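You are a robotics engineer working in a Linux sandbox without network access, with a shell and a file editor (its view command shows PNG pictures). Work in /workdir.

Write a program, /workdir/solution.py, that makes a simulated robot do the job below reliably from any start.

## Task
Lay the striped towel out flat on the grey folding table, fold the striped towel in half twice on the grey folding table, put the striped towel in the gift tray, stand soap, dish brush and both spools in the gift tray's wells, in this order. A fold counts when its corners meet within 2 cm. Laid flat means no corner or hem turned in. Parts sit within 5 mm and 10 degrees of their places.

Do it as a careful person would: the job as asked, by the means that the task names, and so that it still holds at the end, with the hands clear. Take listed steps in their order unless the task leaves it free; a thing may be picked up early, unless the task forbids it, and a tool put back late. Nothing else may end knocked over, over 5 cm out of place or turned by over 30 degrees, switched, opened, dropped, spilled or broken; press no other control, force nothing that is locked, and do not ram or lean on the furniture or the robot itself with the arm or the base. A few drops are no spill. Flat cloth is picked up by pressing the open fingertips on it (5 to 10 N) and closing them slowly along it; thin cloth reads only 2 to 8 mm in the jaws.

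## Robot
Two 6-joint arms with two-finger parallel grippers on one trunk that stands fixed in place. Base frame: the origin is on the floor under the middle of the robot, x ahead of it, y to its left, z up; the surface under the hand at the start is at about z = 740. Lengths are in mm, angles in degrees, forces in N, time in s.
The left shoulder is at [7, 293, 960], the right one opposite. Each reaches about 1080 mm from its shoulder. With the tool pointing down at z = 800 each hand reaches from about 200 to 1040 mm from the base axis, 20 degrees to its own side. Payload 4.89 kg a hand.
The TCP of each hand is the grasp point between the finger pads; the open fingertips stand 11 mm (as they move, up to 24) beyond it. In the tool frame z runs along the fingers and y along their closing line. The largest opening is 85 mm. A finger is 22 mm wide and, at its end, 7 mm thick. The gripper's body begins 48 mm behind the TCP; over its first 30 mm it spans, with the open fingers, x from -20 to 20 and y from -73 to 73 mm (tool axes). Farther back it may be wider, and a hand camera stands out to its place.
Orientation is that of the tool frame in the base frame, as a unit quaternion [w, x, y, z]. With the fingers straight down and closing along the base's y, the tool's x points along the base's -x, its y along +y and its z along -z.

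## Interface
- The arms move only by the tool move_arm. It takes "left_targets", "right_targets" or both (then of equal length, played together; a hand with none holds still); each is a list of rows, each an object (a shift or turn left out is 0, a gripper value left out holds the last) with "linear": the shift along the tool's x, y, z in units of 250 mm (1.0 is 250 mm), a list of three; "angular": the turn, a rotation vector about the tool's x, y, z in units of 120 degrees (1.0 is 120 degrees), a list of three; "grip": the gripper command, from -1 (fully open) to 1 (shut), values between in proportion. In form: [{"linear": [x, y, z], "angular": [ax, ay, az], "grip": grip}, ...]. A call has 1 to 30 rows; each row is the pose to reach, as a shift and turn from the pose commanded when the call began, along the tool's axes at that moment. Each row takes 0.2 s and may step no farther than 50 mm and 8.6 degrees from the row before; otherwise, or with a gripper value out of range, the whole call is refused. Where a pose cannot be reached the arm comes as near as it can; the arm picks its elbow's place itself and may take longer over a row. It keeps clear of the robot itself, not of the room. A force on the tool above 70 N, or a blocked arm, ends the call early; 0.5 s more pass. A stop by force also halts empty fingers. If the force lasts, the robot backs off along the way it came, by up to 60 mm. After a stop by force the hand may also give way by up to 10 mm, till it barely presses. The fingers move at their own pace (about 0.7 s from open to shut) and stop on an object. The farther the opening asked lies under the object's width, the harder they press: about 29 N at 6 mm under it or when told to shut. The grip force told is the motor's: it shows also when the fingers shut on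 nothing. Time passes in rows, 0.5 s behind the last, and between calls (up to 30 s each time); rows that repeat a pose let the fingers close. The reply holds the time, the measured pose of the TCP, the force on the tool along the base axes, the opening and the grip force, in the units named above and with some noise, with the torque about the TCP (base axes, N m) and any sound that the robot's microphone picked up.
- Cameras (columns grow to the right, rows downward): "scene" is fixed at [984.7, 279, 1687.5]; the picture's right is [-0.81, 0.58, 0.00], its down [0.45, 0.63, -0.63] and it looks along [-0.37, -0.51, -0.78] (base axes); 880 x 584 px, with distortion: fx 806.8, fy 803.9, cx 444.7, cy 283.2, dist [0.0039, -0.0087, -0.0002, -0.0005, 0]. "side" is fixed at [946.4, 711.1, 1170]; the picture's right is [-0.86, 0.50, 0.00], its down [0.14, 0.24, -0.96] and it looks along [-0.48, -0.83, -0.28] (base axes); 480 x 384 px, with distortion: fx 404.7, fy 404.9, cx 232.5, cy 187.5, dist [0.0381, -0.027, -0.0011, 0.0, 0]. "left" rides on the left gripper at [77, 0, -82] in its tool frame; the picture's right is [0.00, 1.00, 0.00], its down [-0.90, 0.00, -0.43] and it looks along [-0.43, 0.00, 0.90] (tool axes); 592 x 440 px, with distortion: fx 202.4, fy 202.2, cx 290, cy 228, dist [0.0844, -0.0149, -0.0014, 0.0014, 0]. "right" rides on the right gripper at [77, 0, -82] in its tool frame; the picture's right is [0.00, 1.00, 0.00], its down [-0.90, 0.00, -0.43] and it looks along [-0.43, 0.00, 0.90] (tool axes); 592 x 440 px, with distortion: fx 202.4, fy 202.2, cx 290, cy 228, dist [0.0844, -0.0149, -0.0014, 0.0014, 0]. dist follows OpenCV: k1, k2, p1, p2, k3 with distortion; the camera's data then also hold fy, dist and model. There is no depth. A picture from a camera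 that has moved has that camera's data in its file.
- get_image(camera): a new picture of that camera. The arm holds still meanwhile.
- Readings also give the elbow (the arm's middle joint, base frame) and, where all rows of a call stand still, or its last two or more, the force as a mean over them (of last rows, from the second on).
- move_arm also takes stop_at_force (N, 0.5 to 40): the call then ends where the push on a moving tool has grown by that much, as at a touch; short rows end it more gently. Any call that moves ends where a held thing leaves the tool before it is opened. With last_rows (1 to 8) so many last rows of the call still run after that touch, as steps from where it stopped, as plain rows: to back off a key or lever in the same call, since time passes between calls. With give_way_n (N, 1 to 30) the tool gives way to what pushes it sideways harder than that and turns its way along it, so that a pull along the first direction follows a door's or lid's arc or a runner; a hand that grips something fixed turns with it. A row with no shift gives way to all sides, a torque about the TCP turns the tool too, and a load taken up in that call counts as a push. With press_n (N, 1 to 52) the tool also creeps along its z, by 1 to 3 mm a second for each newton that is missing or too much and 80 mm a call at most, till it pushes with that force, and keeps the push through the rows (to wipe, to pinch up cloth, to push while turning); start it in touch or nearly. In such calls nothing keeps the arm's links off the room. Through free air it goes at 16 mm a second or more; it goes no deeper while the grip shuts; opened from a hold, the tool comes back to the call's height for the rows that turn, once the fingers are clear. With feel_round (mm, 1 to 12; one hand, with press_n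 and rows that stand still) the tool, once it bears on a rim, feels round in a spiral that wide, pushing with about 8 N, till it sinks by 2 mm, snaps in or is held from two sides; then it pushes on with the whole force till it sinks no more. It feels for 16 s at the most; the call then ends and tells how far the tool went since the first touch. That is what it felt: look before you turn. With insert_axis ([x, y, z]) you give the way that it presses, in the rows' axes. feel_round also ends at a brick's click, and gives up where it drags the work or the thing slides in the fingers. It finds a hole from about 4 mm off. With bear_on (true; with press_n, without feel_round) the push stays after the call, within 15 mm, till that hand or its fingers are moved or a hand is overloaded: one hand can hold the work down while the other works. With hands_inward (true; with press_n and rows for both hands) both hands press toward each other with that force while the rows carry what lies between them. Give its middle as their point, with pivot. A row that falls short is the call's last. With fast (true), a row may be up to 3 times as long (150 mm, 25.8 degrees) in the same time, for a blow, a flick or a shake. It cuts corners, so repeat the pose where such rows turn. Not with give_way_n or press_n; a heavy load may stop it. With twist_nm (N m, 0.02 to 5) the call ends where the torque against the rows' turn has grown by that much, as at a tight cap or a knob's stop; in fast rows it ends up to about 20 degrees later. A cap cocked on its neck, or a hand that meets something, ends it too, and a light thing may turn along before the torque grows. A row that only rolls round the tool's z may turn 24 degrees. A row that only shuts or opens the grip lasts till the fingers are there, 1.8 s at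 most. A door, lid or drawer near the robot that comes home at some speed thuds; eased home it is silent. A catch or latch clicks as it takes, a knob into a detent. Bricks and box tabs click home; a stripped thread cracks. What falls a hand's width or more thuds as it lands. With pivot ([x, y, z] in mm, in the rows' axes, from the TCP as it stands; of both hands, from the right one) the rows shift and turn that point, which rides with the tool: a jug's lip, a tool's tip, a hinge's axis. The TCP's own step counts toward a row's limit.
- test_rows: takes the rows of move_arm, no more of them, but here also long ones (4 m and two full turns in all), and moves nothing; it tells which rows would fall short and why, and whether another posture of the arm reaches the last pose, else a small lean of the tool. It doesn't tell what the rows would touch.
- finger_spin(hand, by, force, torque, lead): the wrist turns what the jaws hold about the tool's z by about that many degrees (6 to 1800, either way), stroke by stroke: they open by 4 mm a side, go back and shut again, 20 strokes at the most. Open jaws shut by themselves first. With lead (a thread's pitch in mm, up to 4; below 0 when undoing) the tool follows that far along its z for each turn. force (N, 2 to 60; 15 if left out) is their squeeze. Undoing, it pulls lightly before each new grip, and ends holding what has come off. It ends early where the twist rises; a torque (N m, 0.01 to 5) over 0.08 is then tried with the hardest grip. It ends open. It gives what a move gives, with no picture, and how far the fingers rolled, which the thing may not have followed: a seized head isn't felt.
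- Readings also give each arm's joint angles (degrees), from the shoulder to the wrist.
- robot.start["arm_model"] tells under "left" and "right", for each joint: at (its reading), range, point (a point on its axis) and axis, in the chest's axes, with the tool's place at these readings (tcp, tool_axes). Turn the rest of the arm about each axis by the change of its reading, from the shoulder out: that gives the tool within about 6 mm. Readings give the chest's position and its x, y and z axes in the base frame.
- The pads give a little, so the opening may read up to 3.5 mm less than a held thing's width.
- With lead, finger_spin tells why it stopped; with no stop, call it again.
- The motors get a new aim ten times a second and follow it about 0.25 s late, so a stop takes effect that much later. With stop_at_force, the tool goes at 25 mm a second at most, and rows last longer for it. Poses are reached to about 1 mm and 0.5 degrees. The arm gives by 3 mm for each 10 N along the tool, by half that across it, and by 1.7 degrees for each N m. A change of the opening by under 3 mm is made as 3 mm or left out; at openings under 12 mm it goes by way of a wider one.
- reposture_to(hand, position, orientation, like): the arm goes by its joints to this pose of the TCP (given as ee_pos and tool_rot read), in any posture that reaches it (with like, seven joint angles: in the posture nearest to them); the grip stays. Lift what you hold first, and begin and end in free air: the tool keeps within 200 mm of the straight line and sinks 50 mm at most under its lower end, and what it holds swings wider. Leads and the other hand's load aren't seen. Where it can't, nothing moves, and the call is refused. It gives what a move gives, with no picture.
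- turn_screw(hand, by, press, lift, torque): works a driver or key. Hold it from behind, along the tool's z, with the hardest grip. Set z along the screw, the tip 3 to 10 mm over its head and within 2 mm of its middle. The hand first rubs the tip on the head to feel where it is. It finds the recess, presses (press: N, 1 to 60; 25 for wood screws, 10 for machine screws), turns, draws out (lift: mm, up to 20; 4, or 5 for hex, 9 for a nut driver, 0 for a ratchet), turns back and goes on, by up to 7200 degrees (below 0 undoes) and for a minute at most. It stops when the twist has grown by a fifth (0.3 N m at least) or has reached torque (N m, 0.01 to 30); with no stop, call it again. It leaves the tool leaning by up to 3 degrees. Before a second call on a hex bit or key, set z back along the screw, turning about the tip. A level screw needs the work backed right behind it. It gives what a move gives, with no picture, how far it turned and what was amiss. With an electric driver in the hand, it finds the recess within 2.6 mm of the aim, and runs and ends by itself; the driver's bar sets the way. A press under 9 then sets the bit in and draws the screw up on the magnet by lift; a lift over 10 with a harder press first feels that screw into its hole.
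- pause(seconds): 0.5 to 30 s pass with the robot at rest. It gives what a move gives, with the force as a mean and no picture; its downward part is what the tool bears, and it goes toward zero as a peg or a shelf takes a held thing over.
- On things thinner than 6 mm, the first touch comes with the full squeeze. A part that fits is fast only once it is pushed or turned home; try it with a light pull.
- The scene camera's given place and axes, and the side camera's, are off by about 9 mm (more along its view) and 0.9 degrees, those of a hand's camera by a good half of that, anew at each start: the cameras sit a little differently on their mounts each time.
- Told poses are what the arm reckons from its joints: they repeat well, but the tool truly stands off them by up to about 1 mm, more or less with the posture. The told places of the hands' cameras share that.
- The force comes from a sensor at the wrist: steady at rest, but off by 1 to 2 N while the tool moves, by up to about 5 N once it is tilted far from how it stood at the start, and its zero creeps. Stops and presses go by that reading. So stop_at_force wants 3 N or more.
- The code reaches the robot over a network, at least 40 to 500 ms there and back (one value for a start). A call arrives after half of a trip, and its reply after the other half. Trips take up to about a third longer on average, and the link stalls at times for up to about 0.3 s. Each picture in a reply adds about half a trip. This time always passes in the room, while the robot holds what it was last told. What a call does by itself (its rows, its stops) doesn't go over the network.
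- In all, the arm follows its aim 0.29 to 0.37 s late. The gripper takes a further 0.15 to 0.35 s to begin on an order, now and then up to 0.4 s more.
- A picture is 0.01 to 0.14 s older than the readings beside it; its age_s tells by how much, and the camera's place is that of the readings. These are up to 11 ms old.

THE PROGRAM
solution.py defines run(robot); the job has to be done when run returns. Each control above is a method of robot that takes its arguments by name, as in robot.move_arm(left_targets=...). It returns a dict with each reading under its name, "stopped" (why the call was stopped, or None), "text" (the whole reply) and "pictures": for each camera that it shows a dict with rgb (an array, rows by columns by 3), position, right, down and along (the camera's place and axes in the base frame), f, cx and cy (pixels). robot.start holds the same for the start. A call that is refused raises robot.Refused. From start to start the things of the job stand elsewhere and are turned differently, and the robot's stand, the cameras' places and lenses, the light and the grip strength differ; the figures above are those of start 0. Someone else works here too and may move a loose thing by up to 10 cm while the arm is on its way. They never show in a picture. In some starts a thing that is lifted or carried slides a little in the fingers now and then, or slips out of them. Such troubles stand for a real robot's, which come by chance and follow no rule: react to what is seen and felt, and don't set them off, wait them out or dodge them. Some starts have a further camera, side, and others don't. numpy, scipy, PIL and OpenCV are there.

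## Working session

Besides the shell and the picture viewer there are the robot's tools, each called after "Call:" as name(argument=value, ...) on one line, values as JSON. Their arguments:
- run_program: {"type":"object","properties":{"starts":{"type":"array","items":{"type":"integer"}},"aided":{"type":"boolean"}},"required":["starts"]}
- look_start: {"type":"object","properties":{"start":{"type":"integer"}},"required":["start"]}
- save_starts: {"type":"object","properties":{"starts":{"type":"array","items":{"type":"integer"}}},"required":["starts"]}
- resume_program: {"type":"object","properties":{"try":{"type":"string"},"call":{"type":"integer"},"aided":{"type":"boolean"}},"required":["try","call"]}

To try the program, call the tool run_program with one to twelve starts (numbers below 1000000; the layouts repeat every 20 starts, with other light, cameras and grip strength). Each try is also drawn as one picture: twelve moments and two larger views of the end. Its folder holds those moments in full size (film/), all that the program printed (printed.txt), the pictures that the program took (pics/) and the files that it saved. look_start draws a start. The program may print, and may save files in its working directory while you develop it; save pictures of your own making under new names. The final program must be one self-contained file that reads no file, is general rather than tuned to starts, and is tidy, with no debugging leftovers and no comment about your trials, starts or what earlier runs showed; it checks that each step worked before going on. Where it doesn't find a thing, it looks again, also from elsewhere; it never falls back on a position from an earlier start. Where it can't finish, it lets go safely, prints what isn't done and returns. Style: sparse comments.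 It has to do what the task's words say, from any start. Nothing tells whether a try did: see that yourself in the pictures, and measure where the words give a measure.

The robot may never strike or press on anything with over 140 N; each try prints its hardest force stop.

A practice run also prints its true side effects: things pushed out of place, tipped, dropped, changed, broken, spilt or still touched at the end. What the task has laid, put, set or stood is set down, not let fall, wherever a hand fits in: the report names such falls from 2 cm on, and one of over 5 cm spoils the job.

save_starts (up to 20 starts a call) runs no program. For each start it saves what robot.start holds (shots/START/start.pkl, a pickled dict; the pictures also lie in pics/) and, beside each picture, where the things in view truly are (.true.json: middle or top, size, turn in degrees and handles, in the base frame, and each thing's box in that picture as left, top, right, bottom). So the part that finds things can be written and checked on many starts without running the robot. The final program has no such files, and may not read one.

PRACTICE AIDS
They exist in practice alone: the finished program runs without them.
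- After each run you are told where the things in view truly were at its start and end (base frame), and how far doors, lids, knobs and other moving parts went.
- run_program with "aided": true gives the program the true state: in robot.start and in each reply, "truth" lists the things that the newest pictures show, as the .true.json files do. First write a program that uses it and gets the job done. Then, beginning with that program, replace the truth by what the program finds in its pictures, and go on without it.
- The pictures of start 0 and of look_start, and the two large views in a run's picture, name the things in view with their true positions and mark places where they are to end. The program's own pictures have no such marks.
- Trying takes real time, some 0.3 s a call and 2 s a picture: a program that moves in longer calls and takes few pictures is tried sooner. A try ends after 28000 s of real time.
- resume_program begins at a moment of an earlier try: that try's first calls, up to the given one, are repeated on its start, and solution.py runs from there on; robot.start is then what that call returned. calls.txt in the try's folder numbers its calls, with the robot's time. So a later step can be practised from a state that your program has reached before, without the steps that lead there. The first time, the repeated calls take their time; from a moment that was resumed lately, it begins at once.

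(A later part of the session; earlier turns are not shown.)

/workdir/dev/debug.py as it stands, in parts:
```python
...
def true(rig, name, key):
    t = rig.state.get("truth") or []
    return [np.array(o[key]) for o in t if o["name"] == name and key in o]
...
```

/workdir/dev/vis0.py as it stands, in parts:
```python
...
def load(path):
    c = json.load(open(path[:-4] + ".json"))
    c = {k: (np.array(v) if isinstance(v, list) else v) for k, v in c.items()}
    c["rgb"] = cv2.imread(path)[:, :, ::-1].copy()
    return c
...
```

```bash
cd /workdir; cat src/30_camera.py src/40_tray.py src/50_towel.py
```

```text
class View:
    """A hand camera's picture, with the pose corrected by the estimated error of its mount."""

    def __init__(self, picture, hand, mounts, opening=85.0):
        self.picture, self.hand, self.mounts = picture, hand, mounts
        self.rgb = np.asarray(picture["rgb"])
        self.K = np.array([[picture["f"], 0, picture["cx"]], [0, picture["fy"], picture["cy"]], [0, 0, 1]], float)
        self.dist = np.array(picture["dist"], float)
        self.log = np.log(self.rgb.astype(np.float32) + 8)
        self.free = np.zeros(self.rgb.shape[:2], np.uint8)
        self.free[2:-2, 2:-2] = 1
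        inner, outer = 0.9 * opening - 22, 0.9 * opening + 62
        for s in (-1, 1):
            outline = [(inner, 0), (outer - 18, 0), (outer + 25, 55), (330, 130), (330, 230), (0, 230), (0, 95), (inner + 15, 95)]
            cv2.fillPoly(self.free, [np.int32([(picture["cx"] + s * u, picture["cy"] + 8 + v) for u, v in outline])], 0)

    @cached_property
    def chroma(self):
        """Red and blue against green, measured from the grey of the table."""
        values = self.log[..., ::2] - self.log[..., 1:2]
        some = values[self.free > 0][::23]
        grey = np.median(some[some[:, 0] - some[:, 1] < np.percentile(some[:, 0] - some[:, 1], 15) + 0.22], axis=0)
        return values - grey

    def pose(self, error=None):
        error = self.mounts[self.hand] if error is None else error
        axes = np.array([self.picture[k] for k in ("right", "down", "along")], float).T
        return np.array(self.picture["position"], float) + axes @ error[:3], axes @ Rotation.from_rotvec(np.radians(error[3:])).as_matrix()

    def project(self, points, error=None):
        position, axes = self.pose(error)
        d = (np.asarray(points, float) - position) @ axes
        x, y = (d[..., i] / np.maximum(d[..., 2], 1e-3) for i in (0, 1))
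        k1, k2, p1, p2, k3 = self.dist
        r2 = np.minimum(x * x + y * y, 4.5)
        s = 1 + r2 * (k1 + r2 * (k2 + r2 * k3))
        u, v = x * s + 2 * p1 * x * y + p2 * (r2 + 2 * x * x), y * s + p1 * (r2 + 2 * y * y) + 2 * p2 * x * y
        return np.stack([self.K[0, 2] + self.K[0, 0] * u, self.K[1, 2] + self.K[1, 1] * v], -1)

    def sample(self, image, points):
        uv = np.clip(self.project(points), -9, 9999).astype(np.float32)
        values = cv2.remap(image, uv[..., 0], uv[..., 1], cv2.INTER_LINEAR)
        return values, cv2.remap(self.free, uv[..., 0], uv[..., 1], cv2.INTER_NEAREST) > 0


class Grid:
    """A level raster over the table: rows run along x, columns along y."""

    def __init__(self, centre, half, step):
        self.step = step
        self.origin = np.asarray(centre[:2], float) - half
        self.shape = tuple((2 * np.broadcast_to(half, 2) / step).astype(int) + 1)

    def xy(self, cells):
        return self.origin + self.step * np.asarray(cells, float)

    def cell(self, xy):
        return (np.asarray(xy, float)[..., :2] - self.origin) / self.step

    def points(self, z):
        xy = self.xy(np.moveaxis(np.indices(self.shape), 0, -1))
        return np.dstack([xy, np.full(self.shape, z)])


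def find_edges(view, image, points, normals, reach):
    """Pixels near the given points where the image rises most steeply along the normals."""
    uv = view.project(points)
    way = view.project(points + normals) - uv
    offsets = np.linspace(-reach, reach, 33)
    offsets = np.r_[2 * offsets[0] - offsets[1], offsets, 2 * offsets[-1] - offsets[-2]]
    values, seen = view.sample(image, points[:, None] + offsets[:, None] * normals[:, None])
    slope = (values[:, 2:] - values[:, :-2]) / (offsets[2] - offsets[0])
    slope = ndimage.gaussian_filter1d(slope, 1.5, axis=1, mode="nearest")
    best = (slope * np.exp(-0.5 * (offsets[1:-1] / reach) ** 2)).argmax(1).clip(1, 31)
    before, peak, after = (slope[np.arange(len(best)), best + i] for i in (-1, 0, 1))
    shift = offsets[best + 1] + (offsets[1] - offsets[0]) * np.clip((before - after) / np.minimum(before - 2 * peak + after, -1e-9) / 2, -1, 1)
    along = view.project(points + np.cross(normals, Z)) - uv
    across = along[:, ::-1] * (1, -1) / (np.linalg.norm(along, axis=1)[:, None] + 1e-9)
    steep = peak / (np.abs((way * across).sum(1)) + 1e-9)
    valid = seen.all(1) & (best > 1) & (best < 31)
    return view.project(points + shift[:, None] * normals), across, np.where(valid, steep, 0), seen.all(1)


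class Tray:
    """The gift tray; in its own frame the wells lie along the +x side, the largest at +y."""

    PLATE, RIM, FLOOR = TABLE + 19, TABLE + 23, TABLE + 5
    BAY = vec(-33.7, 0), vec(86, 119)
    WELLS = [(vec(89, y), r) for y, r in ((85.6, 28), (15.7, 23.5), (-44.2, 17.5), (-96, 17.5))]

    def __init__(self, x, y, yaw):
        self.place, self.turn = vec(x, y, yaw), turn(Z, yaw)

    def world(self, points):
        return np.asarray(points, float) @ self.turn.T + at_height(self.place, 0)

    def local(self, points):
        return (np.asarray(points, float)[..., :2] - self.place[:2]) @ self.turn[:2, :2]

    def distance(self, points):
        return np.linalg.norm(np.maximum(np.abs(self.local(points)) - 126, 0), axis=-1)

    def depth_in_bay(self, points):
        return (self.BAY[1] - np.abs(self.local(points) - self.BAY[0])).min(-1)

    def bay(self):
        return self.world(at_height(self.BAY[0], 0))[:2]

    def well(self, index):
        return self.world(at_height(self.WELLS[index][0], self.PLATE))

    @classmethod
    def edges(cls):
        """Points on the upper edges of the wells and the bay, and the ways to their brighter side."""
        ring = np.array([at_height(heading(a), 0) for a in range(0, 360, 12)])
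        points, normals = [at_height(c, cls.PLATE) + r * ring for c, r in cls.WELLS], [ring] * 4
        middle, half = (at_height(v, 0) for v in cls.BAY)
        for normal, z in ((X, cls.PLATE), (-X, cls.RIM), (Y, cls.RIM), (-Y, cls.RIM)):
            points.append(middle + z * Z + half * (normal + np.linspace(-0.88, 0.88, 22)[:, None] * np.cross(normal, Z)))
            normals.append(np.tile(normal, (22, 1)))
        return np.vstack(points), np.vstack(normals)

    def refine(self, views, mounts=None, reaches=(16, 10, 6, 3, 2.5)):
        """The tray fitted to the views, and the share of its edges found; given `mounts`, these are fitted too."""
        points, normals = self.edges()
        images = [cv2.GaussianBlur(v.log.mean(2), (0, 0), 0.7) for v in views]
        x = np.concatenate([self.place] + [mounts[h] for h in HANDS if mounts])
        prior = 0.3 / np.tile([4, 4, 6, 0.5, 0.5, 0.5], 2)[:len(x) - 3]

        def misses(x):
            errors, world = dict(zip(HANDS, x[3:].reshape(-1, 6))), Tray(*x[:3]).world(points)
            return np.concatenate([x[3:] * prior] + [
                ((v.project(world, errors.get(v.hand)) - uv) * across).sum(1) * np.minimum(steep / 0.08, 1) * (steep > 0.02)
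                for v, (uv, across, steep, _) in zip(views, found)])

        for reach in reaches:
            tray = Tray(*x[:3])
            found = [find_edges(v, image, tray.world(points), normals @ tray.turn.T, reach) for v, image in zip(views, images)]
            x = least_squares(misses, x, loss="cauchy", f_scale=reach / 8, max_nfev=15, x_scale=([5, 5, 1] + [5, 5, 5, 1, 1, 1] * 2)[:len(x)]).x
            if mounts:
                mounts.update(zip(HANDS, x[3:].reshape(2, 6)))
        hits = (np.abs(misses(x)[len(prior):]) < 1) & (np.concatenate([f[2] for f in found]) > 0.02)
        return Tray(*x[:3]), hits.sum() / max(sum(f[3].sum() for f in found), 90)

    @classmethod
    def sight(cls, view):
        """Finds the tray in one view as a wooden square with the right edges."""
        grid = Grid(view.pose()[0] * (0, 1, 0) + 650 * X, vec(480, 620), 6)
        colour, seen = view.sample(view.log, grid.points(cls.PLATE))
        wood, seen = np.clip(colour[..., 0] - colour[..., 2], 0, 0.8) * seen, seen.astype(np.float32)
        cells, best = np.moveaxis(np.indices((71, 71)) - 35, 0, -1) * grid.step, (-1, None, 0)
        for yaw in range(-45, 45, 5):
            size = np.abs(cells @ turn(Z, yaw)[:2, :2]).max(2)
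            kernels = [np.float32(k / k.sum()) for k in (size < 122, (size > 130) & (size < 150))]
            (inner, shown), (outer, round_shown) = ([cv2.filter2D(m, -1, k, borderType=cv2.BORDER_CONSTANT) for m in (wood, seen)] for k in kernels)
            score = (inner / np.maximum(shown, 0.6) - outer / np.maximum(round_shown, 0.01)) * (round_shown > 0.4)
            if score.max() > best[0]:
                best = score.max(), grid.xy(np.unravel_index(score.argmax(), score.shape)), yaw
        return max((cls(*best[1], best[2] + k).refine([view]) for k in (0, 90, 180, -90)), key=lambda fit: fit[1])


LONG, WIDE = 392.0, 263.0
BANDS = [(0, 9)] + [(a + 63.4 * k, b + 63.4 * k) for k in range(4) for a, b in ((23, 32), (40.5, 44.5))] + [(254.5, 263)]


def stripes(v):
    """How blue the towel is at v mm from the hem that has the wide stripe next to it."""
    return sum(np.clip(0.5 + np.minimum(v - a, b - v) / 3, 0, 1) for a, b in BANDS)


def disc(radius):
    return cv2.getStructuringElement(cv2.MORPH_ELLIPSE, (2 * int(radius) + 1,) * 2)


class Corner:
    """A corner of the towel: `along` runs down its hem, `inward` across the stripes; `hem` tells the two hems apart."""

    def __init__(self, xy, along, inward, hem=None, score=0.0):
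        self.xy, self.along, self.inward, self.hem, self.score = xy, along, inward, hem, score
        self.whole = False

    def at(self, u, v):
        return self.xy + np.multiply.outer(u, self.along) + np.multiply.outer(v, self.inward)


class Cloth:
    """The towel as the views show it from above."""

    def __init__(self, views, centre, half, keep_out=None, step=1.5, level=TABLE + 2):
        self.grid = grid = Grid(centre, half, step)
        points = grid.points(level)
        colour, detail, best = np.zeros((*grid.shape, 3), np.float32), np.zeros(grid.shape), np.zeros(grid.shape)
        for view in views:
            values, seen = view.sample(view.log, points)
            seen = cv2.erode(np.uint8(seen), disc(7 / step)) > 0
            if seen.any():
                cool = values[seen][:, 2] - values[seen][:, 0]
                values -= np.median(values[seen][cool > np.percentile(cool, 75) - 0.25], axis=0)
                grey = values[..., :2].mean(2)
                fine = cv2.GaussianBlur(np.abs(cv2.GaussianBlur(grey, (0, 0), 0.9 / step) - cv2.GaussianBlur(grey, (0, 0), 2.2 / step)), (0, 0), 2 / step)
                nearness = seen / np.linalg.norm(points - view.pose()[0], axis=2)
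                better = nearness > best
                colour[better], best[better] = values[better], nearness[better]
                detail[better] = fine[better] / (np.percentile(fine[seen], 25) + 1e-3)
        self.seen, self.colour = best > 0, colour
        usable = self.seen if keep_out is None else self.seen & ~keep_out(points)
        tint = cv2.GaussianBlur(colour[..., 2] - colour[..., 0], (0, 0), 0.8 / step)
        ground = cv2.blur(cv2.morphologyEx(np.maximum(tint, -0.1), cv2.MORPH_OPEN, disc(12 / step)), (9, 9))
        blue = (tint - np.minimum(ground, 0.2)) * (colour[..., 2] > -1.3)
        full = np.clip(0.8 * cv2.dilate(blue, disc(15 / step)), 0.3, 0.9)
        blue = np.clip((blue - 0.06) / (full - 0.06), 0, 1) * usable
        lines = cv2.morphologyEx(np.uint8(blue > 0.55), cv2.MORPH_OPEN, np.ones((2, 2)))
        lines &= np.uint8(ndimage.binary_dilation(cv2.erode(lines, disc(14 / step)), iterations=int(30 / step)) == 0)
        labels, count = ndimage.label(cv2.dilate(lines, disc(30 / step)))
        near = labels == 1 + np.argmax(ndimage.sum(lines, labels, range(1, count + 1))) if count else labels > 0
        self.blue, self.lines = blue * near, lines * near
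        wood = cv2.morphologyEx(np.uint8(tint < -0.4), cv2.MORPH_OPEN, disc(8 / step))
        outline = (detail > 3.5) & (cv2.dilate(np.uint8(near), disc(22 / step)) > cv2.dilate(wood, disc(12 / step))) & usable
        body = ndimage.binary_fill_holes(cv2.morphologyEx(np.uint8(outline), cv2.MORPH_CLOSE, disc(6 / step)))
        body = cv2.dilate(cv2.erode(np.uint8(body), disc(12 / step)), disc(6 / step))
        labels, _ = ndimage.label(body | cv2.morphologyEx(self.lines, cv2.MORPH_CLOSE, disc(9 / step)))
        self.mask = ndimage.binary_fill_holes(np.isin(labels, labels[self.lines > 0]))
        self.points = grid.xy(np.argwhere(self.mask))
        self.area = cv2.morphologyEx(np.uint8(self.mask), cv2.MORPH_CLOSE, disc(29 / step), borderValue=0).sum() * step ** 2
        rim = cv2.dilate(np.uint8(self.mask), disc(6 / step)) > 0
        self.whole = self.area > 4000 and self.seen[rim].all() and not (rim[[0, -1]].any() or rim[:, [0, -1]].any())

    def value(self, image, xy):
        return ndimage.map_coordinates(np.float32(image), np.moveaxis(self.grid.cell(xy), -1, 0), order=1)

    def corners(self):
        """Corners that lie open, best first, found by the pattern of stripe ends."""
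        def pattern(u, v, hem):
            return np.clip(0.5 + u / 3, 0, 1) * stripes(WIDE - v if hem else v)

        def likeness(x, hem, flip):
            corner = Corner(x[:2], x[4] * heading(x[2]), x[5] * flip * heading(x[2] + 90 + x[3]), hem)
            return corner, self.value(smooth, corner.at(u, v)).ravel()

        if not self.lines.any():
            return []
        rows, columns = (slice(max(i.min() - 12, 0), i.max() + 12, 2) for i in np.nonzero(self.lines))
        smooth = cv2.GaussianBlur(np.float32(self.blue), (0, 0), 1 / self.grid.step)
        coarse = cv2.GaussianBlur(smooth, (0, 0), 1.5 / self.grid.step)[rows, columns]
        cells = np.moveaxis(np.indices((49, 49)) - 24, 0, -1) * 2 * self.grid.step
        seeds = []
        for flip, angle in product((1, -1), range(0, 360, 10)):
            u, v = cells @ heading(angle), cells @ heading(angle + 90) * flip
            inside = np.float32((u > -14) & (u < 34) & (v > -14) & (v < 54))
            total, square = (cv2.filter2D(m, -1, inside, borderType=cv2.BORDER_CONSTANT) for m in (coarse, coarse ** 2))
            spread = np.sqrt(np.maximum(square - total ** 2 / inside.sum(), 0) + 3)
            for hem in (0, 1):
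                kernel = pattern(u, v, hem) * inside
                kernel = np.float32(unit(kernel - kernel.sum() / inside.sum() * inside))
                score = cv2.filter2D(coarse, -1, kernel, borderType=cv2.BORDER_CONSTANT) / spread
                for i, j in np.argwhere((score == cv2.dilate(score, np.ones((9, 9)))) & (score > 0.5)):
                    seeds.append((score[i, j], self.grid.xy((rows.start + 2 * i, columns.start + 2 * j)), angle, hem, flip))
        u, v = np.meshgrid(np.arange(-14, 34, 2.0), np.arange(-14, 54, 1.5))
        found, tried = [], []
        for _, xy, angle, hem, flip in sorted(seeds, key=lambda s: -s[0]):
            if len(tried) < 40 and not any(length(xy - t[0]) < 14 and abs(wrap(angle - t[1])) < 25 and t[2:] == (hem, flip) for t in tried):
                tried.append((xy, angle, hem, flip))
                wanted = pattern(u, v, hem).ravel()
                x = least_squares(lambda x: np.r_[likeness(np.r_[x[:4], 1, x[4]], hem, flip)[1] - wanted, x[3] / 15, (x[4] - 1) * 12],
                                  vec(*xy, angle, 0, 1), x_scale=(1, 1, 2, 2, 0.02), diff_step=None, max_nfev=12).x
                corner, seen = likeness(np.r_[x[:4], 1, x[4]], hem, flip)
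                beyond = self.value(self.mask, corner.at(u, v)[(u < -7) | (v < -7)]).mean()
                corner.score = unit(seen - seen.mean()) @ unit(wanted - wanted.mean()) - abs(x[3]) / 300 - 0.08 * beyond
                corner.whole = corner.score > 0.88 and self.value(self.blue, corner.at(*np.mgrid[2:9, 2:7])).mean() > 0.7
                corner.inward = unit(corner.inward)
                found.append(corner)
        found.sort(key=lambda c: -c.score)
        return [c for i, c in enumerate(found) if all(length(c.xy - d.xy) > 25 for d in found[:i])]

    def hem_end(self, corner):
        """Follows the hem from a corner; gives the place where it ends and how long it was."""
        p, angle, trail = corner.at(12, 4.5), bearing(corner.along), []
        side = np.sign(corner.along[0] * corner.inward[1] - corner.along[1] * corner.inward[0])
        ahead, turns = np.arange(4, 17, 3)[:, None], np.arange(-24, 25, 4)
        while len(trail) < (LONG - 12) / 6:
            fits = []
            for t in turns:
                line, across = p + ahead * heading(angle + t), heading(angle + t + 90)
                middle = np.mean([self.value(self.blue, line + k * across) for k in (-2, 0, 2)])
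                fits.append((middle - 0.25 * self.value(self.blue, line + 10 * side * across).mean() - abs(t) / 250, t, middle))
            _, t, middle = max(fits)
            if middle < 0.35:
                break
            p, angle = p + 6 * heading(angle + t), angle + 0.6 * t
            trail.append(p)
        if len(trail) < 10:
            return None, 0
        along = unit(trail[-10] - trail[-2])
        inward = side * vec(along[1], -along[0])
        return Corner(trail[-1] - 4.5 * inward - 6 * along, along, inward, corner.hem), 18 + 6 * len(trail)

    def tips(self):
        """The points of the outline that stick out, the sharpest first."""
        mask = np.float32(self.mask)
        around = disc(45 / self.grid.step).astype(np.float32)
        crowd = cv2.filter2D(mask, -1, around / around.sum(), borderType=cv2.BORDER_CONSTANT)
        edge = np.argwhere(self.mask & (cv2.erode(np.uint8(self.mask), disc(1)) == 0))
        xy, blue = self.grid.xy(edge), cv2.dilate(self.lines, disc(5 / self.grid.step))
        far = np.linalg.norm(xy - self.points.mean(0), axis=1)
        tips = []
        for i in np.argsort(crowd[tuple(edge.T)] - 0.25 * far / far.max() - 0.05 * blue[tuple(edge.T)]):
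            if len(tips) < 6 and all(length(xy[i] - t) > 70 for t in tips):
                tips.append(xy[i])
        return tips

    def spot(self, tip, opening, way=None):
        """The place and closing line nearest the tip at which both fingertips come down on cloth."""
        near = self.points[np.linalg.norm(self.points - tip, axis=1) < 75][::3]
        best = (np.inf, None, None)
        for angle in range(0, 180, 15) if len(near) else ():
            d, across = heading(angle), heading(angle + 90)
            pads = [np.mean([self.value(self.mask, near + s * (opening / 2 + 8) * d + k * across) for k in (-9, -4, 0, 4, 9)], axis=0) for s in (-1, 1)]
            cost = np.linalg.norm(near - tip, axis=1) + 60 * (1 - np.minimum(*pads)) + 1000 * (np.minimum(*pads) < 0.55)
            cost += 0 if way is None else 30 * (1 - abs(d @ way))
            if cost.min() < min(best[0], 1000):
                best = cost.min(), near[cost.argmin()], d if way is None or d @ way > 0 else -d
        return best[1:]

    def sheet(self):
        """Where the four corners belong, a hem's pair first, if the towel lies nearly open with its stripes along y."""
        if self.area < 0.86 * LONG * WIDE:
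            return None
        pack = Pack(self)
        u = (pack.low[0] + pack.high[0]) / 2
        near, far = np.median([pack.extent(1, u + k) for k in (-120, -60, 0, 60, 120)], axis=0)
        if abs(pack.high[0] - pack.low[0] - LONG) < 40 and abs(far - near - WIDE) < 25 and abs(pack.along[0]) < 0.35:
            return pack.at(u + LONG / 2 * vec(-1, 1, 1, -1), (near + far) / 2 + WIDE / 2 * vec(1, 1, -1, -1))


class Pack:
    """The folded towel, measured along its stripes (u, which grows with y) and across them (v, which grows with x)."""

    def __init__(self, cloth):
        def sharpness(angle):
            counts = np.bincount(np.int32(xy @ heading(angle - 90) + 2000))
            return (ndimage.gaussian_filter1d(np.float32(counts), 1.5) ** 2).sum()

        self.cloth, xy = cloth, cloth.grid.xy(np.argwhere(cloth.lines))
        angle = max(range(0, 180, 2), key=sharpness)
        angle = max(angle + np.arange(-2, 2, 0.25), key=sharpness)
        self.along, self.across = heading(angle), heading(angle - 90)
        self.uv = np.c_[xy @ self.along, xy @ self.across]
        self.low, self.high = np.percentile(self.uv, (0.3, 99.7), axis=0)
        self.size, self.middle = self.high - self.low, self.at(*(self.low + self.high) / 2)

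    def at(self, u, v):
        return np.multiply.outer(u, self.along) + np.multiply.outer(v, self.across)

    def extent(self, axis, at, half=12):
        """The outermost blue along an axis, in the strip at a place on the other axis."""
        strip = self.uv[np.abs(self.uv[:, 1 - axis] - at) < half, axis]
        return np.percentile(strip, (0.5, 99.5)) if len(strip) else vec(0, 0)

    def hem(self, u, reach, beyond=5):
        """Where the top layer's far hem lies in the strip at u, told by its stripes up to `reach` from it, and how well they fit."""
        v = np.arange(self.high[1] - reach - 40, self.high[1] + beyond, 0.5)
        profile = self.cloth.value(self.cloth.blue, self.at(u + np.arange(-12, 13, 2.0)[:, None] + 0 * v, v)).mean(0)
        fits = []
        for hem, flip in product(self.high[1] + np.arange(-40, beyond, 0.5), (0, 1)):
            inside = (hem - v > 2) & (hem - v < reach)
            wanted, seen = stripes(np.abs(flip * WIDE - (hem - v[inside]))), profile[inside]
            fits.append((unit(seen - seen.mean()) @ unit(wanted - wanted.mean()), hem))
        return max(fits)[::-1]
```

```bash
cd /workdir; cat dev/debug.py dev/e14.py dev/build.sh; cat dev/f2.py
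```

```text
# ---- dev only
import time, os, pickle, json
np.set_printoptions(suppress=True, precision=1, linewidth=200)
_logf = open("log.txt", "a", buffering=1)
def log(*a): print(*a, file=_logf)
def say(*a): print(*a); log(*a)
_move = Rig.move
def _logged(s, *legs, **kw):
    t = time.time(); r = _move(s, *legs, **kw)
    hs = [h for h in HANDS if any(h in l for l in legs)]
    log("  [%.1f|%.1fs]" % (s.state["clock"], time.time() - t), kw, r, *["%s p%s y%.0f l%s f%s w%.1f" % (h[0], s.at(h), s.aim[h][3], s.aim[h][4:6].round(), s.force(h), s.width(h)) for h in hs])
    if r == "fell short": log("SHORT", s.state["text"][:100], s.state["text"].split("chest axes")[1][60:500])
    return r
Rig.move = _logged
_look = Rig.look
VIEWS = []
def _looked(s, hand):
    v = _look(s, hand); VIEWS.append(v)
    v.index = len(VIEWS) - 1
    log("  look", hand, v.index, "w%.0f" % s.width(hand))
    with open("view%03d.pkl" % v.index, "wb") as f:
        p = dict(v.picture); p["rgb"] = cv2.imencode(".png", np.ascontiguousarray(p["rgb"]), [cv2.IMWRITE_PNG_COMPRESSION, 1])[1]
        pickle.dump((p, hand, {h: m.copy() for h, m in s.mounts.items()}, s.width(hand), s.state.get("truth"), s.state["clock"]), f)
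    return v
Rig.look = _looked
def true(rig, name, key):
    t = rig.state.get("truth") or []
    return [np.array(o[key]) for o in t if o["name"] == name and key in o]
def tw(rig, tag="", loud=False):
    if not true(rig, "striped towel", "own_corners"): return None
    C = true(rig, "striped towel", "own_corners")[0]
    d = np.linalg.norm(C[:, None] - C, axis=2)
    (say if loud else log)("TOWEL", tag, C.astype(int).tolist(), "open", true(rig, "striped towel", "lies_open")[0].item(), "top", true(rig, "striped towel", "top_z")[0], "sides", d[[0, 1, 2, 3], [1, 2, 3, 0]].round(), "diag", d[[0, 1], [2, 3]].round())
    return C
def layout():
    return int(os.getcwd().split("start")[-1]) % 20
def known(name, key):
    return [np.array(t[key]) for t in json.load(open(f"/workdir/shots/{layout()}/pics/000_scene.true.json"))["things"] if t["name"] == name and key in t]
def variant(n):
    k = 0
    while True:
        try:
            os.close(os.open("/workdir/dev/var/%d" % k, os.O_CREAT | os.O_EXCL)); say("VARIANT", k % n); return k % n
        except FileExistsError: k += 1
def bgr(im): return np.ascontiguousarray(im[:, :, ::-1])
def px(g, xy): return tuple(np.round(g.cell(xy))[::-1].astype(int).tolist())
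NOTES = [0]
NAMES = {'soap': 'round soap', 'dish brush': 'dish brush', 'spool': 'yarn spool'}
def round_(x): return round(float(x), 2)
def _note(s, tag, cloth=None, corners=None, part=None, kind=None, foot=None):
    if getattr(s, "parts_mode", False):
        if foot is not None: part = Part(kind, foot + kind.height / 2 * Z)
        extra = ""
        if part is not None:
            T = [o for o in s.rig.state.get("truth") or [] if o["name"] == NAMES[part.kind.name]]
            if T: o = min(T, key=lambda o: length(o["centre"] - part.middle)); extra = "true-est %s tilt %s" % (o["centre"] - part.middle, o.get("tilt"))
        return log("NOTE %.0f" % s.rig.state["clock"], tag, extra)
    C = tw(s.rig, "%.0fs " % s.rig.state["clock"] + tag)
    if C is None: log("NOTE", s.rig.state["clock"], tag)
    if cloth is not None:
        log("   corners", [(c.xy.round().tolist(), c.hem, round(c.score, 2)) for c in (corners or [])[:6]])
        im = drawcloth(cloth.views, cloth, C, corners, 0.8)
        g = cloth.grid; m = (cloth.points.min(0) + cloth.points.max(0)) / 2
        i, j = np.clip(g.cell(m).astype(int) - (130, 180), 0, np.maximum(np.array(g.shape) - (260, 360), 0))
        im = im[i:i + 260, j:j + 360].copy(); cv2.putText(im, tag, (4, 250), 0, 0.5, (0, 0, 0), 1, cv2.LINE_AA)
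        cv2.imwrite("note%03d.png" % NOTES[0], im); NOTES[0] += 1
Job.note = _note
def drawcloth(v,c,C=None,corners=None,minscore=0.6):
    g=c.grid; vs=v if isinstance(v,list) else [v]
    im=np.zeros((*g.shape,3),np.uint8); best=np.zeros(g.shape); P=g.points(742)
    for v in vs:
        t,s=v.sample(v.rgb,P); near=s/np.linalg.norm(P-v.pose()[0],axis=2); im[near>best]=t[near>best]; best=np.maximum(best,near)
    im=bgr(im)
    cs,_=cv2.findContours(np.uint8(c.mask),cv2.RETR_LIST,cv2.CHAIN_APPROX_NONE); cv2.drawContours(im,cs,-1,(0,255,0),1)
    if C is not None:
        for k,p in enumerate(C): cv2.circle(im,px(g,p),4,(0,0,255),1); cv2.putText(im,str(k),tuple(np.add(px(g,p),(5,-3)).tolist()),0,0.35,(0,0,255))
    for k in corners or []:
        if k.score>minscore:
            col=(255,0,255) if k.hem else (0,140,255)
            cv2.line(im,px(g,k.xy),px(g,k.at(34,0)),col,2); cv2.line(im,px(g,k.xy),px(g,k.at(0,54)),col,1)
            cv2.putText(im,'%.0f'%(k.score*100),px(g,k.at(-22,-22)),0,0.45,(0,0,0),1,cv2.LINE_AA)
    return im
def mism(rig, tag):
    C = tw(rig, tag)
    if C is not None: say("%.0f" % rig.state["clock"], tag, "01", (C[0] - C[1])[:2], "32", (C[3] - C[2])[:2], "03", (C[0] - C[3])[:2], "12", (C[1] - C[2])[:2], "top", true(rig, "striped towel", "top_z")[0])
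    return C
def resumed(robot, run):
    job = Job(robot); rig = job.rig
    place, mounts, rig.wall, job.edge, job.middle, _ = pickle.load(open(f"/workdir/runs/{run}_start{os.getcwd().split('start')[-1]}/job.pkl", "rb"))
    job.tray = Tray(*place); rig.back = job.edge + 690; rig.mounts.update(mounts)
    return job, rig
def quad(rig, tag):
    C = tw(rig, tag); say(tag, (C - np.r_[C[:, :2].mean(0), C[:, 2].min()]).round().astype(int).tolist().__repr__().replace(" ", ""), "max %.0f" % np.linalg.norm(C[:, None] - C, axis=2).max(), "top %.0f" % true(rig, "striped towel", "top_z")[0], "w", *[round(rig.width(h), 1) for h in HANDS])
    return C
def moved_all(leg, by): return {h: moved(p, by) for h, p in leg.items()}
Job.test_error = lambda s: 0
def packlog(job, pack, tag, reach):
    C = tw(job.rig, tag); U = np.c_[C[:, :2] @ pack.along - pack.high[0], C[:, :2] @ pack.across - pack.high[1], C[:, 2] - 740]
    say(tag, "size", pack.high - pack.low, "ang %.0f" % bearing(pack.along), "true", U.round().astype(int).tolist().__repr__().replace(" ", ""),
        "hem", *["%.1f/%.2f" % (pack.hem(u, reach)[0] - pack.high[1], pack.hem(u, reach)[1]) for u in (pack.high[0] - 22, pack.low[0] + 25)], "max %.0f" % np.linalg.norm(C[:, None] - C, axis=2).max())
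def run(robot):
    job = Job(robot); rig = job.rig
    k = variant(6)
    job.two_stage = k % 3 == 1; job.second = [(66, 12), (82, 10), (82, 8)][k % 3]; job.bias = 3; job.stow_to = (7, 0)[k % 2]
    try:
        job.survey_room()
        with open("job.pkl", "wb") as f: pickle.dump((job.tray.place, rig.mounts, rig.wall, job.edge, job.middle, rig.aim), f)
        fl = job.note
        def note(tag, *a, **kw):
            if rig.state["clock"] > 800 and tag.startswith("flatten"): raise Trouble("time cap")
            fl(tag, *a, **kw)
        job.note = note
        ring = job.flatten(); C = tw(rig, "FLAT"); say("FLAT %.0f" % rig.state["clock"])
        pack = job.see_pack(job.fold_long(ring), TABLE + 5); packlog(job, pack, "F1", 255)
        if abs(pack.size[0] - 195) > 25: return
        for v in (pack.low[1] + 16, pack.high[1] - 16):
            u = pack.extent(0, v, 18)[1]
            say("feel", job.feel("left", [pack.at(u - k, v) for k in (11, 30, 95)], TABLE).round(2).tolist())
        pack = job.see_pack(pack.middle, TABLE + 5); packlog(job, pack, "F1", 255)
        pack = job.see_pack(job.fold_across(pack), TABLE + 10); packlog(job, pack, "F2", 112)
        if pack.size[1] > 150: return
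        job.close_ups([pack.at(u, pack.high[1]) for u in (pack.low[0], pack.high[0])], TABLE + 7)
        say("feel", job.feel("left", [pack.at(pack.high[0] - a, pack.high[1] - b) for a, b in ((18, 22), (40, 25), (90, 25), (90, 55))], TABLE).round(2).tolist()); quad(rig, "felt")
        job.stow(pack)
        pack = job.see_bay()
        if pack is None: return say("not in bay")
        packlog(job, pack, "TRAY", 50); say("in bay", job.tray.local(pack.middle) - Tray.BAY[0])
        job.close_ups([pack.at(u, pack.high[1]) for u in (pack.low[0], pack.high[0])], TABLE + 12)
        say("feel", job.feel("right", [pack.at(pack.high[0] - a, pack.high[1] - b) for a, b in ((18, 22), (40, 25), (90, 25), (90, 55))], Tray.FLOOR).round(2).tolist()); quad(rig, "felt")
        job.parts_mode = True
        rig.travel(left=rig.HOME["left"])
        w = Wells(job); sv = w.survey
        def survey(r):
            if r > 7: raise Trouble("enough")
            return sv(r)
        w.survey = survey
        w.fill(); rig.travel(**rig.HOME); say("DONE %.0f" % rig.state["clock"])
    except Trouble as e: say(e)
#!/bin/sh
cd /workdir; cat src/*.py dev/debug.py "$@" > solution.py; python3 -m py_compile solution.py && wc -l solution.py
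python3 dev/lint.py
import sys,re,glob,numpy as np
for run in sys.argv[1:]:
  for d in sorted(glob.glob('/workdir/runs/%s*'%run)):
    T=open(d+'/log.txt').read()
    if 'TOWEL F2' not in T: continue
    T=T[T.rindex('TOWEL F1'):]
    var=re.findall(r'VARIANT (\d+)',open(d+'/printed.txt').read())
    print(d.split('/')[-1],var, re.findall(r' w([\d.]+) r .* w([\d.]+)',T[:T.index('TOWEL F2')])[3:-5].__repr__().replace("'",'').replace(' ',''))
    F=np.array(eval(re.search(r'TOWEL F1 (\[\[.*?\]\])',T).group(1)))
    for m in re.finditer(r'TOWEL (?:\d+s )?(pinched|hanging|laid|F2|stow pinched|stow down|TRAY) (\[\[.*?\]\])',T):
        C=np.array(eval(m.group(2)))
        print('    %-12s'%m.group(1),(C-F).tolist().__repr__().replace(' ','') if m.group(1)=='pinched' else (C-np.r_[C[:,:2].mean(0),C[:,2].min()]).round().astype(int).tolist().__repr__().replace(' ',''))
```

```bash
cd /workdir; python3 dev/f2.py 044 043 2>&1 | head -90; python3 - <<'E'
import json
t=json.load(open('/workdir/shots/0/pics/000_scene.true.json'))
for o in t['things']:
    if 'towel' in o['name'] or 'tray' in o['name']: print(json.dumps(o)[:900])
E
```

```text
044_start40 ['4'] [(13.6,13.2),(80.4,80.0),(80.4,80.0),(82.4,82.0),(8.4,6.8),(6.8,5.2),(6.8,4.8)]
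    pinched      [[56,3,0],[56,-1,1],[-52,7,1],[-45,4,0]]
    laid         [[11,-10,0],[-9,0,0],[-2,6,4],[0,4,4]]
    F2           [[11,-10,0],[-9,0,0],[-2,6,4],[0,4,4]]
    stow pinched [[12,-10,0],[-8,-1,0],[-4,7,5],[0,4,4]]
    stow down    [[11,-8,0],[-5,0,0],[-3,6,4],[-2,3,3]]
    TRAY         [[11,-8,0],[-5,0,0],[-3,6,5],[-2,2,4]]
044_start46 ['2'] [(5.8,6.7),(5.1,5.8),(5.1,5.8)]
    pinched      [[43,1,1],[41,0,0],[-30,-2,0],[-36,-1,0]]
    laid         [[-11,6,0],[-2,4,2],[13,-5,0],[1,-5,10]]
    F2           [[-12,6,0],[-2,4,2],[13,-5,0],[1,-6,10]]
    stow pinched [[-11,6,0],[-1,4,3],[13,-4,1],[-1,-5,12]]
    stow down    [[9,1,0],[-1,5,4],[3,-3,4],[-10,-4,12]]
    TRAY         [[8,0,0],[0,6,4],[2,-2,4],[-10,-4,11]]
044_start48 ['2'] [(10.8,9.2),(10.0,8.8),(10.4,8.8)]
    pinched      [[-35,2,0],[-35,1,0],[36,2,0],[37,2,0]]
    laid         [[71,-56,0],[-22,47,2],[-17,47,0],[-31,-37,0]]
    F2           [[71,-56,0],[-22,47,2],[-17,47,0],[-31,-37,0]]
044_start51 ['0'] [(8.4,6.5)]
    pinched      [[29,0,-1],[29,1,0],[-28,-1,0],[-29,-1,1]]
    F2           [[-41,-40,1],[-40,-36,0],[45,38,0],[35,38,9]]
044_start63 ['5'] [(8.2,6.1),(7.5,4.8),(7.1,4.8)]
    pinched      [[-35,4,-3],[-33,0,0],[44,5,-1],[39,1,1]]
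    laid         [[-2,0,16],[6,-8,2],[5,4,0],[-9,4,1]]
    F2           [[-2,0,17],[6,-8,2],[5,4,0],[-9,4,1]]
    stow pinched [[0,0,13],[5,-7,2],[5,3,0],[-9,4,1]]
    stow down    [[1,-3,19],[7,-7,1],[4,5,0],[-11,6,3]]
    TRAY         [[-1,-2,15],[7,-9,1],[4,4,0],[-11,6,2]]
044_start73 ['1'] [(13.5,12.5),(80.5,80.5),(80.5,80.5),(81.5,82.0),(7.2,6.5),(6.0,6.0),(6.0,6.0)]
    pinched      [[50,-1,0],[50,-1,0],[-41,-4,0],[-50,-4,1]]
    laid         [[-6,1,0],[8,-4,0],[7,-3,2],[-8,5,11]]
    F2           [[-6,2,0],[7,-4,0],[7,-2,2],[-7,4,12]]
    stow pinched [[-6,1,0],[7,-4,0],[7,-2,1],[-8,4,13]]
    stow down    [[-9,6,0],[7,-4,0],[8,-3,1],[-5,2,12]]
    TRAY         [[-9,6,0],[7,-4,0],[8,-3,1],[-5,2,12]]
{"name": "striped towel", "centre": [558.0, -14.0, 760.0], "corners": [[452.0, -63.0, 741.0], [518.0, -115.0, 761.0], [636.0, 9.0, 778.0], [548.0, 107.0, 753.0]], "top_z": 803.0, "own_corners": [[542.0, 93.0, 741.0], [626.0, -5.0, 741.0], [462.0, -39.0, 741.0], [627.0, 32.0, 744.0]], "lies_open": 0.19, "box": [545, 368, 662, 516]}
{"name": "gift tray", "top": [508.0, -312.0, 745.0], "size": [234.0, 168.0], "yaw": -90.0}
{"name": "gift tray", "centre": [542.0, -312.0, 752.0], "size": [250.0, 252.0, 24.0], "yaw": -90.0, "tilt": 0, "foot_top_z": [740.0, 764.0], "box": [339, 195, 566, 392]}
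```

```bash
cd /workdir; ls runs | awk -F_ '{print $1}' | sort | uniq -c | tr '\n' ' '; for n in 1 2 3 4 5 6 7 8 9 10 11 12 13; do echo "== e$n"; head -c 500 dev/e$n.py | head -4; done
```

```text
      1 002       3 003       3 004       2 005       1 006       1 007       1 008       1 009       1 010       1 011       1 012       1 013       1 014      12 015      12 016       8 017       8 018      12 019       1 020       1 021       1 022       1 023       1 024       1 025       1 026       1 027       1 028       1 029       1 030      10 031       1 032       1 033       1 034       1 035       1 036       1 037       1 038       1 039       1 040       1 041      12 042      12 043      12 044 == e1
def view_pose(g, h, target, dist, yaw, lean):
    c = g.robot.start["pictures"][h]; R0 = quat_matrix(g.robot.start[h + "_tool_rot"])
    off = R0.T @ (c["position"] - g.robot.start[h + "_ee_pos"])
    R = down(yaw) @ turn((0, 1, 0), lean[0]) @ turn((1, 0, 0), lean[1])
== e2
def run(robot):
    rig = Rig(robot)
    c = known("gift tray", "centre")[0]
    rig.wall = known("grey folding table", "top")[0][1] - 685
== e3
def run(robot):
    job = Job(robot); rig = job.rig
    job.survey_room()
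    try:
== e4
def run(robot):
    job, rig = resumed(robot, "019")
    rig.move({"left": moved(rig.aim["left"])})
    h = "right"; rows = []
== e5
def quad(rig, tag):
    C = tw(rig, tag); say("%.0f" % rig.state["clock"], tag, (C - np.r_[C[:, :2].mean(0), 740]).round().astype(int).tolist(), "max %.0f" % np.linalg.norm(C[:, None] - C, axis=2).max(), "top", true(rig, "striped towel", "top_z")[0], "w", [round(rig.width(h), 1) for h in HANDS])
    return C
def two_folds(job, C, w1=52, w2=66, f2=10):
== e6
def run(robot):
    job, rig = resumed(robot, "019")
    rig.move({"left": moved(rig.aim["left"])})
    kind, d = [("pin", 35), ("pin", 49), ("pin", 63), ("spat", 0)][variant(4)]
== e7
def run(robot):
    job, rig = resumed(robot, "019")
    rig.move({"left": moved(rig.aim["left"])})
    C = tw(rig, "start", True)[:, :2]
== e8
def run(robot):
    job, rig = resumed(robot, "019")
    rig.move({"left": moved(rig.aim["left"])})
    for w, f, kind in ((20, 3, 0), (20, 7, 0), (26, 3, 0), (26, 7, 1), (32, 3, 0), (32, 7, 1), (20, 3, 1), (38, 3, 0)):
== e9
def packlog(job, pack, tag, reach):
    C = tw(job.rig, tag); U = np.c_[C[:, :2] @ pack.along - pack.high[0], C[:, :2] @ pack.across - pack.high[1], C[:, 2] - 740]
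    say(tag, "size", pack.high - pack.low, "ang %.0f" % bearing(pack.along), "true", U.round().astype(int).tolist().__repr__().replace(" ", ""),
        "hem", *["%.1f/%.2f" % (pack.hem(u, reach)[0] - pack.high[1], pack.hem(u, reach)[1]) for u in (pack.high[0] - 22, pack.low[0] + 25)], "max %.0f" % np.linalg.norm(C[:, None] - C, axis=== e10
def tuck(rig):
    rig.move({"left": moved(rig.aim["left"])})
    C3 = tw(rig); C = C3[:, :2]
    d = np.linalg.norm(C[:, None] - C, axis=2); i = int(np.argmin(d.sum(1)))
== e11
def close(job, hold, w0, w1, force):
    rig = job.rig
    rig.must({h: pose(at_height(p, TABLE + tip_reach(w0) + 12), p[3], opening=w0) for h, p in hold.items()}, pace=30)
    rig.move({h: moved(rig.aim[h]) for h in hold}, hold=5, press_n=force)
== e12
def run(robot):
    job, rig = resumed(robot, "031")
    rig.move({"left": moved(rig.aim["left"])})
    st = job.stretch_and_lay; n = [0]
== e13
def run(robot):
    job = Job(robot); rig = job.rig; job.parts_mode = True
    rng = np.random.default_rng(layout()); n = [0]
    def err():
```

```bash
cd /workdir; grep -l hanging runs/*/log.txt runs/*/printed.txt | head -30; cat dev/e5.py | head -70; cat dev/e9.py | sed -n 5,60p
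```

```text
runs/019_start0/log.txt
runs/019_start12/log.txt
runs/019_start13/log.txt
runs/019_start16/log.txt
runs/019_start18/log.txt
runs/019_start19/log.txt
runs/019_start2/log.txt
runs/019_start3/log.txt
runs/019_start5/log.txt
runs/019_start9/log.txt
runs/022_start5/log.txt
runs/023_start9/log.txt
runs/024_start2/log.txt
runs/025_start9/log.txt
runs/026_start9/log.txt
runs/027_start9/log.txt
runs/028_start9/log.txt
runs/029_start9/log.txt
runs/031_start0/log.txt
runs/031_start1/log.txt
runs/031_start11/log.txt
runs/031_start12/log.txt
runs/031_start3/log.txt
runs/031_start6/log.txt
runs/031_start8/log.txt
runs/034_start12/log.txt
runs/035_start12/log.txt
runs/036_start12/log.txt
runs/037_start12/log.txt
runs/038_start12/log.txt
def quad(rig, tag):
    C = tw(rig, tag); say("%.0f" % rig.state["clock"], tag, (C - np.r_[C[:, :2].mean(0), 740]).round().astype(int).tolist(), "max %.0f" % np.linalg.norm(C[:, None] - C, axis=2).max(), "top", true(rig, "striped towel", "top_z")[0], "w", [round(rig.width(h), 1) for h in HANDS])
    return C
def two_folds(job, C, w1=52, w2=66, f2=10):
    rig = job.rig
    a, b = C[[0, 3], :2].mean(0), C[[1, 2], :2].mean(0); d = unit(b - a)
    ok = job.fold([a + 15 * d, b - 15 * d], d, vec(-1, 0), vec(max(540, job.edge + 150), job.middle[1]), WIDE / 2, w1, 8)
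    job.put_down(); cloth = job.see_towel(); job.note("fold1 %s" % ok, cloth, [])
    C = tw(rig); say("%.0f FOLD1" % rig.state["clock"], ok, (C[0] - C[3])[:2], (C[1] - C[2])[:2], "len", length(C[0] - C[1]), length(C[2] - C[3]))
    if not ok: return
    m = C[:, :2].mean(0); d = unit(C[0, :2] + C[3, :2] - C[1, :2] - C[2, :2]); way = vec(-d[1], d[0]); way *= -np.sign(way[0])
    ok = job.fold([m + 60 * way], way, vec(0, 1), vec(max(540, job.edge + 150), job.middle[1] + 20), LONG / 2, w2, f2)
    job.put_down(); cloth = job.see_towel(); job.note("fold2 %s" % ok, cloth, [])
    return quad(rig, "FOLD2"), cloth
def transfer(job, C, w=38, inset=14, k=5, f=10):
    rig = job.rig
    c = C[:, :2].mean(0); mid = true(rig, "striped towel", "centre")[0][:2]
    K = true(rig, "striped towel", "corners")[0][:, :2]
    far = K[np.argsort(-K[:, 0])[:2]]; d = unit(far[0] - far[1]); d *= np.sign(d[1]); way = vec(-d[1], d[0])
    p = c + (190 - inset) * d + k * 13.84 * way
    hold = {"right": pose(at_height(p, TABLE + 40), bearing(d), opening=w)}
    bay = job.tray.world(vec(*Tray.BAY[0], 0))[:2]; toward = job.tray.turn[:2, 1]
    path = job.lay_path(hold, bay + (109 - inset) * toward, toward, 190 - inset, 15, 0, Tray.FLOOR)
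    rig.travel(right=moved(hold["right"], 50 * Z, w), left=rig.HOME["left"])
    job.pinch({"right": (hold["right"], (0, 0))}, f, thick=True); quad(rig, "pinched")
    rig.move(moved_all(path[0], 60 * Z), pace=25, hold=3); quad(rig, "hanging")
    rig.move(moved_all(path[1], 60 * Z), path[1], pace=30, hold=4)
    rig.move(*path[2:], pace=22); quad(rig, "laid")
    rig.move({"right": moved(rig.aim["right"])}, hold=5, press_n=6)
    rig.move(*({"right": moved(rig.aim["right"], (tip_reach(o) - tip_reach(0)) * Z, o)} for o in np.linspace(16, w + 8, 4)), press_n=6)
    job.let_go(["right"]); rig.look_at(at_height(bay, 750), [("right", 280, 0, (0, 0))])
    C = quad(rig, "TRAY"); say("  in bay", job.tray.local(true(rig, "striped towel", "centre")[0]) - Tray.BAY[0])
def moved_all(leg, by): return {h: moved(p, by) for h, p in leg.items()}
def run(robot):
    job, rig = resumed(robot, "019")
    rig.move({"left": moved(rig.aim["left"])})
    C, cloth = two_folds(job, tw(rig))
    transfer(job, C)
def run(robot):
    job = Job(robot); rig = job.rig
    job.survey_room()
    with open("job.pkl", "wb") as f: pickle.dump((job.tray.place, rig.mounts, rig.wall, job.edge, job.middle, rig.aim), f)
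    try:
        ring = job.flatten(); C = tw(rig, "FLAT"); say("FLAT %.0f" % rig.state["clock"])
        a, b = ring[:2].mean(0), ring[2:].mean(0); d = unit(b - a)
        ok = job.fold([a + 15 * d, b - 15 * d], d, vec(0, -1), job.middle, LONG / 2, 38, 8)
        job.put_down()
        pack = job.see_pack(TABLE + 5); packlog(job, pack, "F1", 255)
        if not ok or abs(pack.high[0] - pack.low[0] - 195) > 25: return
        job.close_ups([pack.at(pack.high[0], v) for v in (pack.low[1], pack.high[1])], TABLE + 4)
        places = [pack.at(u, pack.hem(u, 255)[0] - 124.6) for u in (pack.high[0] - 22, pack.high[0] - 170)]
        ok = job.fold(places, pack.along, vec(-1, 0), vec(max(job.middle[0], 600), job.middle[1]), WIDE / 2 + 7, 66, 12)
        job.put_down()
        pack = job.see_pack(TABLE + 10); packlog(job, pack, "F2", 112)
        if not ok: return
        job.close_ups([pack.at(u, v) for u in (pack.low[0], pack.high[0]) for v in (pack.high[1] - 128, pack.high[1])], TABLE + 7)
        ok = job.stow(pack, pack.hem((pack.high[0] + pack.low[0]) / 2, 112)[0]); job.put_down()
        bay = job.tray.world(vec(*Tray.BAY[0], 0))[:2]
        pack = job.see_pack(TABLE + 15, bay); packlog(job, pack, "TRAY", 112)
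        job.close_ups([pack.at(u, pack.high[1]) for u in (pack.low[0], pack.high[0])], TABLE + 12)
    except Trouble as e: say(e)
```

```bash
cd /workdir; grep -n "FLAT" runs/044*/log.txt | cut -c1-220; grep -n "clock\|" runs/044_start51/calls.txt | sed -n '1,3p;60,140p' | cut -c1-110
```

```text
runs/044_start40/log.txt:188:TOWEL FLAT [[422, -130, 741], [430, 262, 741], [690, 264, 741], [686, -132, 741]] open 0.98 top 749.0 sides [392. 260. 396. 264.] diag [477. 470.]
runs/044_start40/log.txt:189:FLAT 287
runs/044_start46/log.txt:114:TOWEL FLAT [[436, 327, 741], [441, -67, 742], [703, -59, 741], [698, 332, 747]] open 1.0 top 748.0 sides [394. 262. 391. 262.] diag [469. 475.]
runs/044_start46/log.txt:115:FLAT 164
runs/044_start48/log.txt:119:TOWEL FLAT [[717, -78, 746], [721, 316, 743], [456, 314, 741], [454, -76, 745]] open 0.98 top 746.0 sides [394. 265. 390. 263.] diag [471. 474.]
runs/044_start48/log.txt:120:FLAT 209
runs/044_start51/log.txt:102:TOWEL FLAT [[435, 324, 747], [434, -70, 741], [700, -71, 746], [701, 321, 744]] open 1.0 top 747.0 sides [394. 266. 392. 266.] diag [476. 473.]
runs/044_start51/log.txt:103:FLAT 154
runs/044_start55/log.txt:473:TOWEL FLAT [[405, -61, 741], [398, 329, 750], [656, 339, 741], [667, -52, 751]] open 0.97 top 754.0 sides [390. 258. 391. 262.] diag [472. 466.]
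runs/044_start55/log.txt:474:FLAT 695
runs/044_start57/log.txt:161:TOWEL FLAT [[427, 311, 745], [428, -82, 742], [690, -82, 741], [689, 308, 747]] open 0.99 top 749.0 sides [393. 262. 390. 262.] diag [473. 469.]
runs/044_start57/log.txt:162:FLAT 262
runs/044_start59/log.txt:108:TOWEL FLAT [[706, 260, 741], [697, -132, 743], [432, -124, 741], [441, 269, 741]] open 1.0 top 747.0 sides [392. 265. 393. 265.] diag [472. 476.]
runs/044_start59/log.txt:109:FLAT 174
runs/044_start63/log.txt:280:TOWEL FLAT [[763, 313, 749], [768, -77, 742], [502, -82, 742], [504, 312, 741]] open 0.98 top 749.0 sides [390. 266. 394. 259.] diag [473. 470.]
runs/044_start63/log.txt:281:FLAT 432
runs/044_start72/log.txt:148:TOWEL FLAT [[447, 281, 744], [450, -110, 741], [711, -115, 744], [712, 280, 743]] open 0.98 top 749.0 sides [391. 261. 395. 265.] diag [476. 470.]
runs/044_start72/log.txt:149:FLAT 206
runs/044_start73/log.txt:108:TOWEL FLAT [[458, 220, 741], [463, -175, 741], [728, -170, 742], [723, 223, 747]] open 0.99 top 747.0 sides [395. 265. 393. 265.] diag [474. 475.]
runs/044_start73/log.txt:109:FLAT 171
1:1 2.4 s move_arm
2:2 2.5 s get_image
3:3 4.0 s move_arm
60:60 126.4 s move_arm
61:61 128.3 s move_arm
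62:62 128.4 s get_image
63:63 128.6 s get_image
64:64 131.5 s move_arm
65:65 131.6 s get_image
66:66 131.8 s get_image
67:67 134.0 s move_arm
68:68 134.1 s get_image
69:69 134.3 s get_image
70:70 138.3 s move_arm
71:71 139.3 s move_arm
72:72 140.9 s move_arm
73:73 142.3 s move_arm
74:74 143.5 s move_arm
75:75 145.4 s move_arm
76:76 145.5 s get_image
77:77 145.7 s get_image
78:78 147.8 s move_arm
79:79 147.9 s get_image
80:80 148.1 s get_image
81:81 152.1 s move_arm
82:82 152.2 s get_image
83:83 152.4 s get_image
84:84 153.7 s move_arm
85:85 153.8 s get_image
86:86 153.9 s get_image
87:87 160.1 s move_arm
88:88 161.5 s move_arm
89:89 163.1 s move_arm
90:90 171.1 s move_arm
91:91 175.9 s move_arm
92:92 180.2 s move_arm
93:93 181.9 s move_arm
94:94 183.3 s move_arm
95:95 185.0 s move_arm
96:96 186.3 s move_arm
97:97 190.7 s move_arm
98:98 191.0 s get_image
99:99 193.8 s move_arm
100:100 195.0 s move_arm
101:101 197.6 s move_arm
102:102 198.6 s move_arm
103:103 199.8 s move_arm
104:104 202.5 s move_arm
105:105 203.5 s move_arm
106:106 204.9 s move_arm
107:107 207.5 s move_arm
108:108 208.5 s move_arm
109:109 213.4 s move_arm
110:110 214.6 s move_arm
111:111 217.2 s move_arm
112:112 218.2 s move_arm
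113:113 219.4 s move_arm
114:114 222.0 s move_arm
115:115 223.1 s move_arm
116:116 224.5 s move_arm
117:117 227.1 s move_arm
118:118 228.1 s move_arm
119:119 232.8 s move_arm
120:120 232.9 s get_image
121:121 238.4 s move_arm
122:122 239.6 s move_arm
123:123 242.0 s move_arm
124:124 245.6 s move_arm
125:125 247.6 s move_arm
126:126 249.1 s move_arm
127:127 250.8 s move_arm
128:128 252.0 s move_arm
129:129 255.2 s move_arm
130:130 255.3 s get_image
131:131 256.5 s move_arm
132:132 256.6 s get_image
133:133 260.1 s move_arm
134:134 260.2 s get_image
135:135 264.1 s move_arm
136:136 264.3 s get_image
137:137 267.2 s move_arm
138:138 268.4 s move_arm
139:139 271.0 s move_arm
140:140 272.0 s move_arm
```

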